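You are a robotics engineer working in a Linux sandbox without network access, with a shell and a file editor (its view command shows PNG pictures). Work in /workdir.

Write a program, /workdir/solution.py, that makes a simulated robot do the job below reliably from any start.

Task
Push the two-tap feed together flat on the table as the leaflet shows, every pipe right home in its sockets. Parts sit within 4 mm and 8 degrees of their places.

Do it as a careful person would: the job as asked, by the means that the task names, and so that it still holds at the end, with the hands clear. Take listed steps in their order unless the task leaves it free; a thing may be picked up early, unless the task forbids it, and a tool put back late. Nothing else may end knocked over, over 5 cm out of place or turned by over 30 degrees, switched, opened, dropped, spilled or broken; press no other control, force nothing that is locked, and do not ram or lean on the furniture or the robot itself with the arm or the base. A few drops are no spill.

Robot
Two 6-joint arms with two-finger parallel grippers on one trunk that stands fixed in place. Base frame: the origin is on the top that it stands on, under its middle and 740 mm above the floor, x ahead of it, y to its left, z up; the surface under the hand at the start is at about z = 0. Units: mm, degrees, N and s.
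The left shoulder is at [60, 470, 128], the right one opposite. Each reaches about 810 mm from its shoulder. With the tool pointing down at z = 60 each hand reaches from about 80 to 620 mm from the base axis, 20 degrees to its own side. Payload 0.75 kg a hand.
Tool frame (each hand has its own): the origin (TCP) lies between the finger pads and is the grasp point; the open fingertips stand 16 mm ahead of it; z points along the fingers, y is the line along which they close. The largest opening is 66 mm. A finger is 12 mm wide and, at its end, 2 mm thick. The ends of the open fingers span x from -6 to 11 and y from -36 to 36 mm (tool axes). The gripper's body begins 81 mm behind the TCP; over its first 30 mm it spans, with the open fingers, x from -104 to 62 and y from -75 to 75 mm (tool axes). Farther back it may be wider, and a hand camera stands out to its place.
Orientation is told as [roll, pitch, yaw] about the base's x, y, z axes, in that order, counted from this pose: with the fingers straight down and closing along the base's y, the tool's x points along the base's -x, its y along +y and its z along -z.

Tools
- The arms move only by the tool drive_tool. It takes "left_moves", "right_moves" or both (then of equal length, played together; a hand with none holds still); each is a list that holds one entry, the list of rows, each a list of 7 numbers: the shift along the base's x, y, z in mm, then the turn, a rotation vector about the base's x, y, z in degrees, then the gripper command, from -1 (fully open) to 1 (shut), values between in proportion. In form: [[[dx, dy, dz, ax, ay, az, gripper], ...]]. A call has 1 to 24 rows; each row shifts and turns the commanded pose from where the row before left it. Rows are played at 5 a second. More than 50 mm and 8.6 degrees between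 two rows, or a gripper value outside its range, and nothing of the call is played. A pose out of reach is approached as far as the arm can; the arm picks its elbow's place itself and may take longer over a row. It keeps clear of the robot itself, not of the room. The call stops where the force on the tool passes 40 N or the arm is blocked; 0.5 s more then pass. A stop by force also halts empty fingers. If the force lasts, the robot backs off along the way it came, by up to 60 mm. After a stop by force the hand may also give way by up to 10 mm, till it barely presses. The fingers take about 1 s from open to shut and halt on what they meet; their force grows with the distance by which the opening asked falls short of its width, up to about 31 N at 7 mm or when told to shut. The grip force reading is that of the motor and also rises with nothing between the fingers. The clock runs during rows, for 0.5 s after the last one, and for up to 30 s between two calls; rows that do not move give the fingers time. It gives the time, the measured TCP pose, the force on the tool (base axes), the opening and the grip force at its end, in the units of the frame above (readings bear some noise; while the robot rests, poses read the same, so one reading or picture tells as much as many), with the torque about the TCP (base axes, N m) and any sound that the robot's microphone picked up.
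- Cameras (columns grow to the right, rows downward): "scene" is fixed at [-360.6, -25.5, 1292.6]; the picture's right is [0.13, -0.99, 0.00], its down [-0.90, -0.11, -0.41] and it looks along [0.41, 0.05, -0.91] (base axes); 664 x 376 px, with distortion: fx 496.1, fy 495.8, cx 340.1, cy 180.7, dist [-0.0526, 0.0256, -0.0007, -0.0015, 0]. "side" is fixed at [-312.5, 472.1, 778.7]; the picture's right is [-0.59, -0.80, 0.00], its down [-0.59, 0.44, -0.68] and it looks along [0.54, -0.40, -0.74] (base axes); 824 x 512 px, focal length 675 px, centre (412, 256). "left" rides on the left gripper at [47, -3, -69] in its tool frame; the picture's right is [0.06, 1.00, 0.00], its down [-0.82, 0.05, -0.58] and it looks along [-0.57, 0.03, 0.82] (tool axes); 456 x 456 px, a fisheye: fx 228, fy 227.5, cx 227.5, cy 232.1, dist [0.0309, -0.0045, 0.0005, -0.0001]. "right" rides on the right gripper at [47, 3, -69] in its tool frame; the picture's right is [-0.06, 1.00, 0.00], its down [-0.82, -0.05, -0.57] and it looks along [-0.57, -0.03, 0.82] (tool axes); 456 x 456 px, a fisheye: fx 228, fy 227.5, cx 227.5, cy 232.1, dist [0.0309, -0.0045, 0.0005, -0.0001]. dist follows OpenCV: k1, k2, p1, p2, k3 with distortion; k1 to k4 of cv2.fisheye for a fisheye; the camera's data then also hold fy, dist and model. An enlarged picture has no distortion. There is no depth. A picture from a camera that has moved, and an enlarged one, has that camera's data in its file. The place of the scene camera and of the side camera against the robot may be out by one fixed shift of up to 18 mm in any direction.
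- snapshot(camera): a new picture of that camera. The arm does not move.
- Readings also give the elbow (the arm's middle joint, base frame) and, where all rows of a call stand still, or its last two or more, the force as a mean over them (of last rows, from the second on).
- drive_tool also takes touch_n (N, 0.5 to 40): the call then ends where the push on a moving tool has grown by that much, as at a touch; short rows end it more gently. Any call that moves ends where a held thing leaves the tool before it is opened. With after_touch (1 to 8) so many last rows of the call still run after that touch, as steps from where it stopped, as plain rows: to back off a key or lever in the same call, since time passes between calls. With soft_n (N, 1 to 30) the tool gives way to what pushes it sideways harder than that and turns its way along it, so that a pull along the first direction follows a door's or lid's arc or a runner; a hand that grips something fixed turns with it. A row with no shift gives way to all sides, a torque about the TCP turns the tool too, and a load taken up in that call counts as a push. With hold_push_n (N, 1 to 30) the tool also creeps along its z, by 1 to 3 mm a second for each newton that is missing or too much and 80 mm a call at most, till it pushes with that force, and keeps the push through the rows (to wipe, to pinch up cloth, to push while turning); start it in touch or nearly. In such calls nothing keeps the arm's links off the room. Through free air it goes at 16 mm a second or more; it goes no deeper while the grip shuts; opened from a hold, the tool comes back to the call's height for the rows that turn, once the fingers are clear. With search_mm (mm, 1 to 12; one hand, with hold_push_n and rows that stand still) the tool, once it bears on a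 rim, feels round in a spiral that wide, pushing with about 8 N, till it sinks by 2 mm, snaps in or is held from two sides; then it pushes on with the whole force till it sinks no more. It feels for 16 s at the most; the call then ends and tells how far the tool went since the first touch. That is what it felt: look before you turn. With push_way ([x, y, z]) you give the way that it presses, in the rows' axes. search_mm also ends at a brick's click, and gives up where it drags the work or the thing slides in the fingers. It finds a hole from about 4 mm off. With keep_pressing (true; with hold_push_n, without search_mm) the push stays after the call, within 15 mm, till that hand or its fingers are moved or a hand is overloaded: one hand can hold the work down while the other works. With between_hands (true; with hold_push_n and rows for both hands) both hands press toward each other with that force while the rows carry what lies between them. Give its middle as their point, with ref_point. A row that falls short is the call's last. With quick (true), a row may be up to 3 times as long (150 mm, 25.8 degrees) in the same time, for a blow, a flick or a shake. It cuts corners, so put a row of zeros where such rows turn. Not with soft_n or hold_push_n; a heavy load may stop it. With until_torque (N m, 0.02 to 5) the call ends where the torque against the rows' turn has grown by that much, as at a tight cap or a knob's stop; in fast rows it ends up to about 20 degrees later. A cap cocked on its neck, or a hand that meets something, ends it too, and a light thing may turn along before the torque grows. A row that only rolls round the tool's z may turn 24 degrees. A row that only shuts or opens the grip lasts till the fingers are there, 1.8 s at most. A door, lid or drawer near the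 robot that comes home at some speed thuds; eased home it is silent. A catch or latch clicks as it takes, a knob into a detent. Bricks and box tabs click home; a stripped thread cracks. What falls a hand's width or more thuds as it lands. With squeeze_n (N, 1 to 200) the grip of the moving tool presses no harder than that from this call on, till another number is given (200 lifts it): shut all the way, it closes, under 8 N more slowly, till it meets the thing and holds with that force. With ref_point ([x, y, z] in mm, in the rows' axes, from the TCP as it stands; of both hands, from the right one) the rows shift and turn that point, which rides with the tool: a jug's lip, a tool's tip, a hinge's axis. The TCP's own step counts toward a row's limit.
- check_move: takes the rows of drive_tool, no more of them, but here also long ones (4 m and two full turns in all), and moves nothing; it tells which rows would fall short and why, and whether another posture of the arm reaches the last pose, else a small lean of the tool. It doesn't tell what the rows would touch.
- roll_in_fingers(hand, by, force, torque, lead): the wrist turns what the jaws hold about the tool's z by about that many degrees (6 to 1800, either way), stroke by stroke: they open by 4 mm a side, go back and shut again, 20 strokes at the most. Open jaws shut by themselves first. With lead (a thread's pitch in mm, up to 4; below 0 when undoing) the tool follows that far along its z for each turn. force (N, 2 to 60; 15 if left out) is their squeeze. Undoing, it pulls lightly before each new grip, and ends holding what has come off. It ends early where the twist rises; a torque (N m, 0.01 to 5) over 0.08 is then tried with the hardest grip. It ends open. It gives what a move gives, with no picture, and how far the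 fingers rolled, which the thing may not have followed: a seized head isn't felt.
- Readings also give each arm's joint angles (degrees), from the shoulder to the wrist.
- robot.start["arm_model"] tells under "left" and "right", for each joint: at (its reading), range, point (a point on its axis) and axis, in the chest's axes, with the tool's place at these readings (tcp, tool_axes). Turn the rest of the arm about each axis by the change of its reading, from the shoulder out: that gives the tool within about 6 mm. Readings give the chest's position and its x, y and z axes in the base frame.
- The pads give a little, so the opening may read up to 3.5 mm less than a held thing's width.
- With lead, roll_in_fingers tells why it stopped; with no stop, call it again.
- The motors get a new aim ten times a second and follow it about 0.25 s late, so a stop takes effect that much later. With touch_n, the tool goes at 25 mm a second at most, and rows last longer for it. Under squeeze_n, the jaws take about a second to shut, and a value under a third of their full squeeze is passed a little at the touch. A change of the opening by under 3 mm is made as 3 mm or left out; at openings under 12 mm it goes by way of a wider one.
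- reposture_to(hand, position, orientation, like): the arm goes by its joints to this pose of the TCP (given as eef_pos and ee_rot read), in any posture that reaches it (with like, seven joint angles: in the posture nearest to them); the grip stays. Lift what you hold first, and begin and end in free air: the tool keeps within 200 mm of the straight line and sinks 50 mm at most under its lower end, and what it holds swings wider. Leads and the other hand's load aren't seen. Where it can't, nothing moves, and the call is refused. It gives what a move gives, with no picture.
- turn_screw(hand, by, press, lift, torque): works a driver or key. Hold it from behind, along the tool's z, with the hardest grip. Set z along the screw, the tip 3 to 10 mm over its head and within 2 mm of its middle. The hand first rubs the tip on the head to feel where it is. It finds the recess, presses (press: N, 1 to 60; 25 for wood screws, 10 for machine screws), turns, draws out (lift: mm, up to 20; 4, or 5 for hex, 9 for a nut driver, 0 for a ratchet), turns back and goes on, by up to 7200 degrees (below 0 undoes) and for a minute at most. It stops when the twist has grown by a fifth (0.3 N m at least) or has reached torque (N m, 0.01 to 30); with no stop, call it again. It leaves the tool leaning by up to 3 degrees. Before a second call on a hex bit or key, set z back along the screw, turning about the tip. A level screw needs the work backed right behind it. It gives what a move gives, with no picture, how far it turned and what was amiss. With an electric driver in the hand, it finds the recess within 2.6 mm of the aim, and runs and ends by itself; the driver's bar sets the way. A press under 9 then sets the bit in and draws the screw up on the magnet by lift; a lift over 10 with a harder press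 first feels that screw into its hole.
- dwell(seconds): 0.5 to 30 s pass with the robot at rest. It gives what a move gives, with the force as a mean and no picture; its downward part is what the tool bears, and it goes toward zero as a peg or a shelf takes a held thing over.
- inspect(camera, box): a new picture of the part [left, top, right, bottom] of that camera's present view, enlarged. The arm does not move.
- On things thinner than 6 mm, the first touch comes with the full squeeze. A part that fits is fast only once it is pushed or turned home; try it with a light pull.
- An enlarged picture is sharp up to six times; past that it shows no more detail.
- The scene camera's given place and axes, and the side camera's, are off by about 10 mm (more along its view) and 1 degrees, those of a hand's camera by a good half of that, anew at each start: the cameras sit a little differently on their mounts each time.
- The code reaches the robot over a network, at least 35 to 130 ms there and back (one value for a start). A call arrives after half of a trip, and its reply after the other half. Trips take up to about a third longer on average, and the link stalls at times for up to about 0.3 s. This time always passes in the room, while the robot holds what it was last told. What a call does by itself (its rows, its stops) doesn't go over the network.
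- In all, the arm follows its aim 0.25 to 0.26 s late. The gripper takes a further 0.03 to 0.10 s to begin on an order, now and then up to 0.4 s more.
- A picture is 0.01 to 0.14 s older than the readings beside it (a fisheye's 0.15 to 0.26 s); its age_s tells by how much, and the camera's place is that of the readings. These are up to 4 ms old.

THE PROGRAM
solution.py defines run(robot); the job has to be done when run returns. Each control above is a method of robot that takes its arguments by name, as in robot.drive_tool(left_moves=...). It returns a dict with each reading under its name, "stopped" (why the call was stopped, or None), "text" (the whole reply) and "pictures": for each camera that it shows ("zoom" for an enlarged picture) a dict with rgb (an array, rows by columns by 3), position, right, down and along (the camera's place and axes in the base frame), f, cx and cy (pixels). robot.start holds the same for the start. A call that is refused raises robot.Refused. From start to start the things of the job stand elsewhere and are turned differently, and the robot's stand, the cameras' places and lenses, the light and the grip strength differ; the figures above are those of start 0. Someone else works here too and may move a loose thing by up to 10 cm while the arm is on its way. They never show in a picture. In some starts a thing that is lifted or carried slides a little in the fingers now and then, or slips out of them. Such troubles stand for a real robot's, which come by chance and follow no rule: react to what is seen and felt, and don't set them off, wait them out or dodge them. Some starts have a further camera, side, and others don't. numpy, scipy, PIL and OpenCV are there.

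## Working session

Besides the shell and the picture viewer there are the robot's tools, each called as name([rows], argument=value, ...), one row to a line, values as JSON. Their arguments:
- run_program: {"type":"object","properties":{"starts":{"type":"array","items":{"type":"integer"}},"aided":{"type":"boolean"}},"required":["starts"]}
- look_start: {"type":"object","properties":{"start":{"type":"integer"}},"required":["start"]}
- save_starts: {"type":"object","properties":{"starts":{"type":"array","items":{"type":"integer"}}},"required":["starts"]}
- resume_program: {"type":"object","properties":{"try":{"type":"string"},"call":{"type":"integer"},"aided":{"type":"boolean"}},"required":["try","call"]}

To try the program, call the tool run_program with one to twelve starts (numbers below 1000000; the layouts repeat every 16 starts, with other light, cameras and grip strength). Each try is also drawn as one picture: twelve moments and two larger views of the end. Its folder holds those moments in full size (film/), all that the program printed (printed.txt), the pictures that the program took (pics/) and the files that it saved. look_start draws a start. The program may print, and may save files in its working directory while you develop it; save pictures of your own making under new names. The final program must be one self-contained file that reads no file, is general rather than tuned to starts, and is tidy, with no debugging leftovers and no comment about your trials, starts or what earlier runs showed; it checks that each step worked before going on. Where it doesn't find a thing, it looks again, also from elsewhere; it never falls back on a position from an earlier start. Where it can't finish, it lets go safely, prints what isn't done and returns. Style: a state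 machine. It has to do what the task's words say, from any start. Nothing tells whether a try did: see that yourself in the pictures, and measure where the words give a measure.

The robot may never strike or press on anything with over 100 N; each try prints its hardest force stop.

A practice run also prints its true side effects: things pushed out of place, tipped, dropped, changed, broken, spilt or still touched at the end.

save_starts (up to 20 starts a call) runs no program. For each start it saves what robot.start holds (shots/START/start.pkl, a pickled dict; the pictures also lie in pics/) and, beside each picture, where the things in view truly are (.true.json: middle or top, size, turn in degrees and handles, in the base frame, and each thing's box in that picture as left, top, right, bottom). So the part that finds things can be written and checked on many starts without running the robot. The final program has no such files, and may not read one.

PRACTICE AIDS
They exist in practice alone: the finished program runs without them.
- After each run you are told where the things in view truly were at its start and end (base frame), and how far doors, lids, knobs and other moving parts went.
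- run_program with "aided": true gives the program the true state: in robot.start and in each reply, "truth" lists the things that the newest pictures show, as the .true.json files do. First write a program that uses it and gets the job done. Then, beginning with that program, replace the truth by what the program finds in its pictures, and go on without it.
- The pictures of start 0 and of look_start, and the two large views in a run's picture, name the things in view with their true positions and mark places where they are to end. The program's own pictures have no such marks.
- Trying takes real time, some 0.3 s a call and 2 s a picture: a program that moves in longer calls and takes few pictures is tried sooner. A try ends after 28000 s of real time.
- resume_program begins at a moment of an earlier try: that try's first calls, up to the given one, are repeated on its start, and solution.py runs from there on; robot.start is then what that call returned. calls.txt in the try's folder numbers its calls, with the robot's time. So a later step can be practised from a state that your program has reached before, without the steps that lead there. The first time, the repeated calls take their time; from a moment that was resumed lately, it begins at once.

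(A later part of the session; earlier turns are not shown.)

```bash
cd /workdir; cat parts/60_map.py; cat src/load.py src/rec.py src/dv.py tmp/surv.py; cat solution.py
```

```text
# ---------------------------------------------------------------- what is known of the table

SEARCH = ((8, False), (5, False), (2.5, False), (1.2, True), (0.7, True))
WIDE_SEARCH = ((18, False), (14, False), (10, False), *SEARCH)


def twist_about(point):
    """Turns a shift and a turn about `point` into the same motion about the base's origin."""
    return np.block([[np.eye(3), np.radians(np.cross(np.eye(3), point))], [np.zeros((3, 3)), np.eye(3)]])


def levers(points, directions):
    """How far points move along their directions for each unit of a motion about the base's origin."""
    return np.c_[directions, np.radians(np.cross(points, directions))]


class Part:
    """One part. `local` is its pose on the table, or in the hand of the arm that holds it; None if unknown."""

    def __init__(self, shape, index):
        self.shape, self.slots = shape, slice(24 + 6 * index, 30 + 6 * index)
        self.local, self.arm, self.fitted = None, None, False
        self.seen, self.agreement = 0, 0.0

    @property
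    def T(self):
        return self.arm.tool @ self.local if self.arm else self.local

    @property
    def balls(self):
        return placed(self.T, self.shape.balls)

    @property
    def loose(self):
        return self.local is not None and not self.arm and not self.fitted


class Joint:
    """A port of a part that goes into, or over, a port of a part that is already in the feed."""

    def __init__(self, part, port, parent, parent_port):
        self.part, self.port, self.parent, self.parent_port = part, port, parent, parent_port

    def frames(self):
        return self.part.T @ self.part.shape.ports[self.port], self.parent.T @ self.parent.shape.ports[self.parent_port]

    def state(self):
        """Depth, then the part's sideways offset and its turn against the parent's port (base axes)."""
        own, other = self.frames()
        axis, offset = (own if self.parent.shape.is_pipe else other)[:3, 0], own[:3, 3] - other[:3, 3]
        return (offset @ unit(own[:3, 0] - other[:3, 0]), offset - (offset @ axis) * axis,
                np.degrees(np.cross(own[:3, 0], other[:3, 0])))


class Map:
    """The parts' poses and the arms' errors, estimated together from the hand cameras' pictures."""

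    def __init__(self, arms):
        self.arms, self.joints, self.leaflet = arms, [], None
        shapes = [shape for shape, count in KIT.items() for _ in range(count)]
        self.parts = [Part(shape, index) for index, shape in enumerate(shapes)]
        arm_spread = [1.5, 0.7, 0.7, 3, 2, 3, 3, 3, 2, 0.7, 0.7, 0.5]
        self.covariance = np.diag(np.square(arm_spread * 2 + [1.0] * 6 * len(shapes)))
        self.jumps = np.zeros(len(self.covariance))

    @property
    def known(self):
        return [part for part in self.parts if part.local is not None]

    def blur(self, item, spread):
        self.covariance[item.slots, item.slots] += np.diag(np.square(spread))

    def reset(self, part, local, spread):
        part.local = local
        self.covariance[part.slots], self.covariance[:, part.slots] = 0, 0
        self.blur(part, spread)

    def lay(self, part, T, spread=15.0):
        """Notes that a part lies flat on the table at about T."""
        part.arm = None
        self.reset(part, flat(*T[:2, 3], part.shape.radius, heading(T[:3, 0])), [spread, spread, 0.1, 0.1, 0.1, spread])

    def attach(self, part, arm):
        """Notes that the fingers have shut on a part, which centres it between them."""
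        local = inverse(arm.tool) @ part.T
        legs = [local @ port for port in part.shape.ports]
        leg = min(legs, key=lambda port: abs(port[1, 3]) + 20 * abs(port[1, 0]) + 0.1 * length(port[:3, 3]))
        axis = leg[:3, 0]
        contact = leg[:3, 3] + axis * ((8 * EZ - leg[:3, 3]) @ axis)
        turn = rot(np.degrees(np.cross(axis, unit(axis * [1, 0, 1]))))
        local = frame(contact * [1, 0, 1], turn) @ frame(-contact) @ local
        part.arm, arm.held = arm, part
        self.reset(part, local, [1.0, 1.0, 1.0, 1.0, 1.0, 1.0])

    def detach(self, arm):
        part, T = arm.held, arm.held.T
        arm.held = None
        self.lay(part, T, 3.0)

    def hidden(self, eye, rays, fixtures=False):
        """Which rays meet the robot itself."""
        met = np.zeros(len(rays), bool)
        for arm in self.arms:
            met |= meets_fingers(eye, rays, arm.tool, arm.opening, 1.0)
            if length(apply(arm.tool, arm.mount[:3, 3]) - eye) > 20:
                met |= meets_balls(eye, rays, arm.balls()[2 * len(FINGER_BALLS) - 1:])
        return met | meets_balls(eye, rays, MAST_BALLS[:12]) | meets_balls(eye, rays, BASE_BALLS[[1, 2, 4, 5]])

    def edges(self, picture, part, poses):
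        T = poses[part]
        others = [(other.shape, at) for other, at in poses.items()
                  if other is not part and length(at[:3, 3] - T[:3, 3]) < 130]
        return picture.edges(part.shape, T, others, self.hidden)

    def in_view(self, picture, poses):
        margin = 60 * picture.focal[0] / picture.eye[2]
        return [part for part, T in poses.items() if length(T[:3, 3] - picture.eye) < 2.5 * picture.eye[2] + 60
                and np.all(np.abs(picture.project(T[:3, 3]) - np.array(picture.light.shape[::-1]) / 2)
                           < np.array(picture.light.shape[::-1]) / 2 + margin)]

    def observe(self, wide, close=(), search=SEARCH):
        """Brings the map up to date with whole pictures and, if given, enlarged ones."""
        self.let_time_pass()
        newcomers = []
        for picture in wide:
            picture.classify(self.hidden)
            newcomers += self.reconcile(picture)
        self.adjust([*wide, *close], search)
        for picture in wide:
            poses = {part: part.T for part in self.known}
            for part in self.in_view(picture, poses):
                if part.loose and (picture.support(self.edges(picture, part, poses))[1] < 0.55
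                                   or part in newcomers and part.agreement < 0.55):
                    part.local = None

    def let_time_pass(self):
        for arm in self.arms:
            moved = difference(arm.tool, arm.last_seen)
            travel = min(length(moved[:3]) + 2 * length(moved[3:]), 100) + (15 if arm.held else 0)
            self.blur(arm, [0] * 6 + [0.1 + 0.008 * travel] * 3 + [0.02 + 0.002 * travel] * 3)
            arm.last_seen = arm.tool
        for part in self.known:
            self.blur(part, [0.2, 0.2, 0, 0, 0, 0.2] if part.loose else
                      [0.5, 0.1, 0.3, 0.1, 0.4, 0.1] if part.arm else [0.8, 0.8, 0.8, 0.6, 0.6, 0.6])

    def reconcile(self, picture):
        """Finds loose parts that are not where the map has them; returns those that it has entered anew."""
        poses = {part: part.T for part in self.known}
        sure = [part for part in self.known if not part.loose]
        for part in self.in_view(picture, poses):
            count, inside, outside = picture.support(self.edges(picture, part, poses))
            if part.loose and count and min(inside, outside) > 0.9:
                sure.append(part)
        newcomers = []
        for _, shape, T in picture.strangers([(part.shape, poses[part]) for part in sure]):
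            rivals = [part for part in self.parts if part.shape is shape and part not in sure]
            if not rivals:
                continue
            distances = [50 if part.local is None else length(part.T[:3, 3] - T[:3, 3]) for part in rivals]
            part = rivals[int(np.argmin(distances))]
            sure.append(part)
            if part.local is not None:
                if shape.is_pipe and T[:3, 0] @ part.T[:3, 0] < 0:
                    T = T @ flat(0, 0, 0, 180)
                jump = difference(T, part.T)
                J = levers(np.tile(T[:3, 3], (2, 1)), np.eye(3)[:2]) @ (self.motion(part) - self.motion(picture.arm))
                if abs(jump[5]) < 15 and length(jump[:3]) < 4 + 3 * np.sqrt(np.trace(J @ self.covariance @ J.T)):
                    part.local = T
                    self.jumps[part.slots] += jump
                    continue
            self.lay(part, T)
            newcomers.append(part)
        return newcomers

    def motion(self, item):
        """How an arm's hand or a part moves, about the base's origin, with each of the unknowns."""
        J = np.zeros((6, len(self.covariance)))
        if isinstance(item, Arm):
            tool = item.tool
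            steps = [difference(item.tool_at(item.joints, item.errors + step), tool) for step in 0.1 * np.eye(12)]
            J[:, item.slots] = twist_about(tool[:3, 3]) @ np.transpose(steps) / 0.1
        elif item.arm:
            J += self.motion(item.arm)
            J[:, item.slots] = twist_about(item.T[:3, 3]) @ np.kron(np.eye(2), item.arm.tool[:3, :3])
        else:
            J[:, item.slots] = twist_about(item.T[:3, 3])
        return J

    def ties(self, motions):
        """Weighted equations for what is known without looking: joints are coaxial, the feed lies flat."""
        equations = [np.zeros((0, len(self.covariance) + 1))]
        for joint in self.joints:
            depth, offset, turn = joint.state()
            own, other = joint.frames()
            port = own if joint.part.shape.is_pipe else other
            axes = own[:3, :3].T
            rows = np.vstack([levers(np.tile(port[:3, 3], (3, 1)), axes), np.c_[np.zeros((2, 3)), axes[1:]]])
            wanted = np.r_[joint.depth - depth, -axes[1:] @ offset, -axes[1:] @ turn]
            equations.append(np.c_[rows @ (motions[joint.part] - motions[joint.parent]), wanted]
                             / np.array([[3.0], [0.5], [0.5], [1.5], [1.5]]))
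        lifted = any(arm.held and arm.held.fitted for arm in self.arms)
        for part in self.known:
            if part.fitted and not lifted:
                ends = apply(part.T, [port[:3, 3] for port in part.shape.ports] + [np.zeros(3)])
                rows = levers(ends, np.tile(EZ, (len(ends), 1))) @ motions[part]
                equations.append(np.c_[rows, FITTING_RADIUS - ends[:, 2]] / (2.0 if part.shape.is_pipe else 0.4))
            if part.fitted and len(part.shape.ports) < 3 and part.shape is not ELBOW and not part.arm:
                equations.append(np.r_[np.r_[np.zeros(3), part.T[:3, 0]] @ motions[part], 0][None])
        return np.vstack(equations)

    def adjust(self, pictures, search):
        """Moves parts and hands till the parts' outlines lie on the edges in the pictures."""
        size, prior = len(self.covariance), np.linalg.inv(self.covariance)
        away, self.jumps = self.jumps, np.zeros(size)
        for reach, sharp in [(0, False)] * bool(self.joints) + list(search):
            motions = {item: self.motion(item) for item in self.arms + self.known}
            poses, blocks = {part: part.T for part in self.known}, []
            for picture in pictures if reach else ():
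                picture.update_pose()
                for part in self.in_view(picture, poses):
                    edges = self.edges(picture, part, poses)
                    if len(edges["point"]) >= 8:
                        J = levers(edges["point"], edges["normal"]) @ (motions[part] - motions[picture.arm])
                        blocks.append((part, J, edges["scale"], *picture.offsets(edges, reach, sharp)))
            ties = self.ties(motions)
            base, pull = prior + ties[:, :-1].T @ ties[:, :-1], ties[:, :-1].T @ ties[:, -1] - prior @ away
            step, biases = np.zeros(size), [0.0] * len(blocks)
            for lenience in (4, 2, 1, 1):
                H, g, fits = base.copy(), pull.copy(), []
                for index, (part, J, scale, offsets, clear) in enumerate(blocks):
                    noise = np.hypot(0.5 / scale, 0.1) if sharp else np.hypot(1 / scale, 0.5)
                    miss = (offsets - J @ step - biases[index]) / np.maximum(0.7 * noise, reach * (0.15 if sharp else 0.3))
                    weights = clear / (1 + (miss / lenience) ** 2) ** 2 / (2 * noise) ** 2
                    shared = weights / (weights.sum() + (0.4 * noise.mean()) ** -2)
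                    biases[index] = shared @ (offsets - J @ step)
                    weighted = (J - shared @ J).T * weights
                    H, g = H + weighted @ J, g + weighted @ offsets
                    fits.append((part, (np.abs(miss) < 2) & (clear > 0.3)))
                step = np.linalg.solve(H, g)
            away += step
            for arm in self.arms:
                arm.errors = arm.errors + step[arm.slots]
            for part in self.known:
                part.local = stepped(part.local, step[part.slots])
        self.covariance = np.linalg.inv(H)
        for picture in pictures:
            picture.update_pose()
        for part in self.parts:
            good = np.concatenate([[]] + [good for other, good in fits if other is part])
            part.seen, part.agreement = good.sum(), good.sum() / max(len(good), 1)


import glob,sys,types
def load(upto='99'):
    m=types.ModuleType('feed'); src=''.join(open(f).read() for f in sorted(glob.glob('/workdir/parts/*.py')) if f.split('/')[-1][:2]<=upto)
    open('/workdir/tmp/feed_cat.py','w').write(src)
    exec(compile(src,'/workdir/tmp/feed_cat.py','exec'),m.__dict__); return m
"""dev harness: records every call"""
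import pickle,time,numpy as np,cv2
class Recorder:
    def __init__(s,robot,keep=True):
        s._r=robot; s.start=robot.start; s.Refused=robot.Refused; s.log=[]; s.truth=robot.start.get('truth'); s.keep=keep
    def __getattr__(s,name):
        f=getattr(s._r,name)
        def call(**kw):
            r=f(**kw)
            if r.get('truth') is not None and r.get('pictures'): s.truth=r['truth']
            c={k:v for k,v in r.items() if k!='pictures'}
            c['pictures']={k:dict(p,rgb=cv2.imencode('.png',np.ascontiguousarray(p['rgb']))[1]) for k,p in (r.get('pictures') or {}).items()} if s.keep else {}
            s.log.append((name,kw,c)); return r
        return call
    def save(s,name='rec.pkl'): pickle.dump((s.start,s.log),open(name,'wb'))
def load(path):
    start,log=pickle.load(open(path,'rb'))
    for n,kw,r in log:
        for p in r['pictures'].values(): p['rgb']=cv2.imdecode(p['rgb'],1)
    return start,log
import numpy as np,cv2
from mont import mont
np.set_printoptions(precision=1,suppress=True,linewidth=200)
NAMES={'long pipe':'long pipe','short pipe':'short pipe','feed elbow':'elbow','feed tee':'tee','brass-ended socket':'socket'}
def true_origin(t):
    c=np.array(t['centre'],float); a=np.radians(t['yaw']); u=np.array([np.cos(a),np.sin(a),0]); v=np.array([-u[1],u[0],0])
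    return c-15.5*v if t['name']=='feed tee' else c-15.5*(u+v) if t['name']=='feed elbow' else c
def part_error(part,truth):
    c=[true_origin(t) for t in truth if NAMES.get(t['name'])==part.shape.name]
    return min((part.T[:3,3]-x for x in c),key=np.linalg.norm) if c else np.full(3,np.nan)
def overlay(M,pic,scale=2,labels=False,gamma=1):
    im=((pic.rgb[...,::-1]/255)**gamma*255).astype(np.uint8)
    if labels and pic.labels is not None:
        col=np.array([[0,0,0],[255,0,0],[0,255,255],[255,255,255],[80,0,80]],np.uint8)[pic.labels]; im=np.where((pic.labels>0)[...,None],im//2+col//2,im)
    im=cv2.resize(im,None,fx=scale,fy=scale,interpolation=cv2.INTER_CUBIC)
    poses={p:p.T for p in M.known}
    for p in M.in_view(pic,poses):
        e=M.edges(pic,p,poses)
        for u,f in zip(e['pixel'],e['free']): cv2.circle(im,tuple(int(round(x)) for x in ((u+.5)*scale-.5)*16),16,(0,0,255) if f else (0,255,0),-1,cv2.LINE_AA,4)
    return im
import sys,time; sys.path.insert(0,'src')
import rec,load
from dv import *
F=load.load('60')
for path in sys.argv[2:]:
    st,log=rec.load(path); T={}
    for n,kw,r in log:
        for t in r.get('truth') or []: T[(t['name'],tuple(t['centre']))]=t
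    T=list(T.values())
    arms=[F.Arm(h,i,st) for i,h in enumerate(('left','right'))]; M=F.Map(arms); A={a.name:a for a in arms}
    for a in arms:
        S=[r['pictures'][a.name] for n,kw,r in log if n=='snapshot' and kw['camera']==a.name]
        m=F.find_mount(a,S[:3]); m2=F.find_mount(a,S[3:6]); print(a.name,None if m is None else F.difference(m,a.mount),None if m2 is None else F.difference(m2,a.mount)); a.mount=m if m is not None else m2
    pics=[];ims=[]
    for n,kw,r in log:
        if n=='drive_tool':
            for a in arms: a.read(r)
        elif len(pics)<int(sys.argv[1]):
            a=A[kw['camera']]; shot=r['pictures'][a.name]; a.read_picture(shot); t=time.time(); p=F.Picture(shot,a); before=a.tool; M.observe([p]); pics.append(p)
            if len(sys.argv)==3: print(len(pics),'%.2f'%(time.time()-t),F.difference(a.tool,before),' '.join('%s%d/%.1f'%(x.shape.name[:2],x.seen,x.agreement) if x.local is not None else '--' for x in M.parts))
            ims.append(overlay(M,p,1,True))
    print(path,len(M.known),np.array([part_error(p,T)[:2] for p in M.known]).T,[a.errors for a in arms])
    t=time.time(); L=F.Leaflet.find(pics[:12]); lt=[t for t in T if 'leaflet' in t['name']][0]
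    print('leaflet %.2f'%F.Leaflet.score,L and F.apply(L.T,[96.5,0,0]),L and F.heading(L.T[:3,0])-90,lt['centre'],lt['yaw'],'%.1fs'%(time.time()-t))
mont(ims[:12],4,'tmp/a.png',1)
import sys; sys.path.insert(0,'/workdir/src')
for f in ('10_geometry','20_kinematics'): exec(open(f'/workdir/parts/{f}.py').read())
import rec,kin
def run(robot):
    robot=rec.Recorder(robot)
    S={'left':1,'right':-1}
    cmd={h:joints_for(S[h],frame(*kin.read_pose(robot.start,h))) for h in S}
    def go(t):
        n=2
        while True:
            rows={}
            for h in t:
                Ts=[forward(S[h],q)[0] for q in np.linspace(cmd[h],joints_for(S[h],t[h]),n+1)]
                rows[h]=np.array([difference(b,a) for a,b in zip(Ts,Ts[1:])])
            if all(length(r[:,:3]).max()<40 and length(r[:,3:]).max()<8 for r in rows.values()): break
            n+=1
        rows={h:np.c_[np.vstack([r,np.zeros((2,6))]),-np.ones(n+2)] for h,r in rows.items()}
        for i in range(0,n+2,24):
            r=robot.drive_tool(**{h+'_moves':[rows[h][i:i+24].tolist()] for h in t})
            if r['stopped']: print(r['stopped'])
        for h in t: cmd[h]=joints_for(S[h],t[h]); assert within_range(cmd[h]),(h,cmd[h])
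    def P(x,y,z,f,l): return {h:frame((x,y*S[h],z),tool_axes(f*S[h],l)) for h in S}
    views=[(230,200,215,180,20),(200,260,190,100,25),(230,200,190,0,25),(230,120,180,-50,25),(200,120,170,-130,25),(170,230,170,-150,25)]
    for v in views:
        go(P(*v))
        for h in S: robot.snapshot(camera=h)
    if MORE:
        for v in [(200,200,100,-150,0),(150,130,80,-110,25),(150,130,80,-150,0),(200,130,80,150,0),(120,200,80,90,0),(120,200,80,0,25),(250,250,80,0,0),(270,140,80,20,0),(270,140,80,90,0),(200,140,80,180,25)]:
            go(P(*v))
            for h in S: robot.snapshot(camera=h)
    robot.save()
MORE=True
```

```bash
cd /workdir; cat src/mont.py; time python tmp/surv.py 12 runs/013_start0/rec.pkl
```

```text
import sys,cv2,numpy as np
def mont(ims,cols,out,scale=1.0):
    ims=[cv2.resize(i,None,fx=scale,fy=scale,interpolation=cv2.INTER_CUBIC if scale>1 else cv2.INTER_AREA) for i in ims]
    H=max(i.shape[0] for i in ims); W=max(i.shape[1] for i in ims)
    rows=(len(ims)+cols-1)//cols
    m=np.zeros((rows*H,cols*W,3),np.uint8)
    for k,i in enumerate(ims): m[k//cols*H:k//cols*H+i.shape[0],k%cols*W:k%cols*W+i.shape[1]]=i
    cv2.imwrite(out,m)
if __name__=='__main__':
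    out,cols,scale=sys.argv[1:4]
    mont([cv2.imread(f) for f in sys.argv[4:]],int(cols),out,float(scale))
left [ 0.4  1.9 -8.2 -0.1  0.   0.3] [ 0.5  1.8 -8.4 -0.1 -0.   0.3]
right [-5.8 -6.5 -6.4  0.1  0.  -0.3] [-5.8 -6.5 -6.4  0.1  0.  -0.3]
1 1.05 [-0.8  0.4  3.3  0.  -0.   0.2] -- lo103/0.9 -- -- -- -- -- -- -- --
2 0.80 [-1.2  1.9 -1.  -0.4 -1.7  0.1] -- lo0/0.0 -- -- -- sh66/0.7 sh78/0.9 sh85/0.9 so83/0.9 so83/0.9
3 1.03 [-3.5 -1.   1.6 -0.5  2.2  0.4] -- lo66/0.7 -- el82/0.8 el94/0.7 sh12/0.1 sh79/0.9 sh55/0.7 so28/0.3 so75/0.8
4 1.17 [-0.8 -3.7 -0.9  0.5  0.  -0.4] te151/0.9 lo77/0.7 lo90/0.8 el27/0.6 el83/0.8 sh0/0.0 sh83/0.9 -- so80/0.9 so83/0.9
5 0.66 [ 2.8  0.1 -1.5  0.3  0.7 -0.1] te155/0.7 lo31/0.3 lo60/0.5 el71/0.8 el63/0.5 sh0/0.0 sh2/0.1 -- so0/0.0 so52/0.6
6 0.97 [ 4.2  1.2 -2.1 -0.8  0.   0. ] te0/0.0 lo0/0.0 lo105/0.9 el0/0.0 el90/0.9 sh83/0.9 sh18/0.5 sh57/0.6 so82/0.9 so52/0.6
7 0.80 [-0.8 -3.1 -1.7  0.7  0.6  0.1] te127/0.7 lo46/0.7 lo60/0.5 el8/0.5 el68/0.7 sh0/0.0 sh38/0.4 -- -- so60/0.7
8 0.66 [ 3.   2.2 -1.5 -0.2  0.8  0.1] te86/0.8 lo45/0.8 lo74/0.9 el0/0.0 el92/0.9 sh8/1.0 sh39/0.6 -- so71/0.8 so72/0.8
9 0.96 [-2.4 -0.1 -1.4  0.4  0.2  0.1] te108/0.8 lo72/0.6 lo23/0.9 el85/0.7 el7/0.5 sh24/0.7 sh78/0.9 -- so0/0.0 so81/0.9
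10 0.78 [-3.   0.3  0.7 -0.2  0.3 -0.2] te0/0.0 lo94/0.8 lo0/0.0 el0/0.0 el85/0.8 sh81/0.9 sh74/0.8 sh70/0.8 so0/0.0 so84/0.9
11 0.56 [-0.4  0.7  2.  -0.  -0.1 -0.1] te108/0.8 lo67/0.6 lo30/0.8 el83/0.9 el23/1.0 sh0/0.0 sh64/0.7 sh0/0.0 so0/0.0 so72/0.8
12 0.32 [-0.4 -0.3  2.1  0.  -0.2  0. ] te0/0.0 lo0/0.0 lo0/0.0 el0/0.0 el84/0.9 sh81/0.9 sh81/0.9 sh77/0.9 so55/0.9 so20/0.5
runs/013_start0/rec.pkl 10 [[   1.7    2.7 -182.     2.3    3.4    4.7    4.5    4.2    5.     4.2]
 [  -3.2   -2.1  -47.1   -1.6   -2.9   -2.7   -4.    -3.2   -4.1   -3.3]] [array([-0.9, -0.9,  0.4,  2.4,  0.4, -0.6,  2.5, -6. ,  1.2, -0.4,  0.7, -0.2]), array([ 0.9, -1.4,  1.3, -1.9, -2. , -1.2, -0.7,  7.1,  0.3, -0.5,  0.2,  0.3])]
leaflet 0.93 [544.5  72.    0. ] -90.0 [535.0, 70.0, 133.0] -91.0 0.5s
real	0m11.856s
user	0m13.700s
sys	0m0.290s
```

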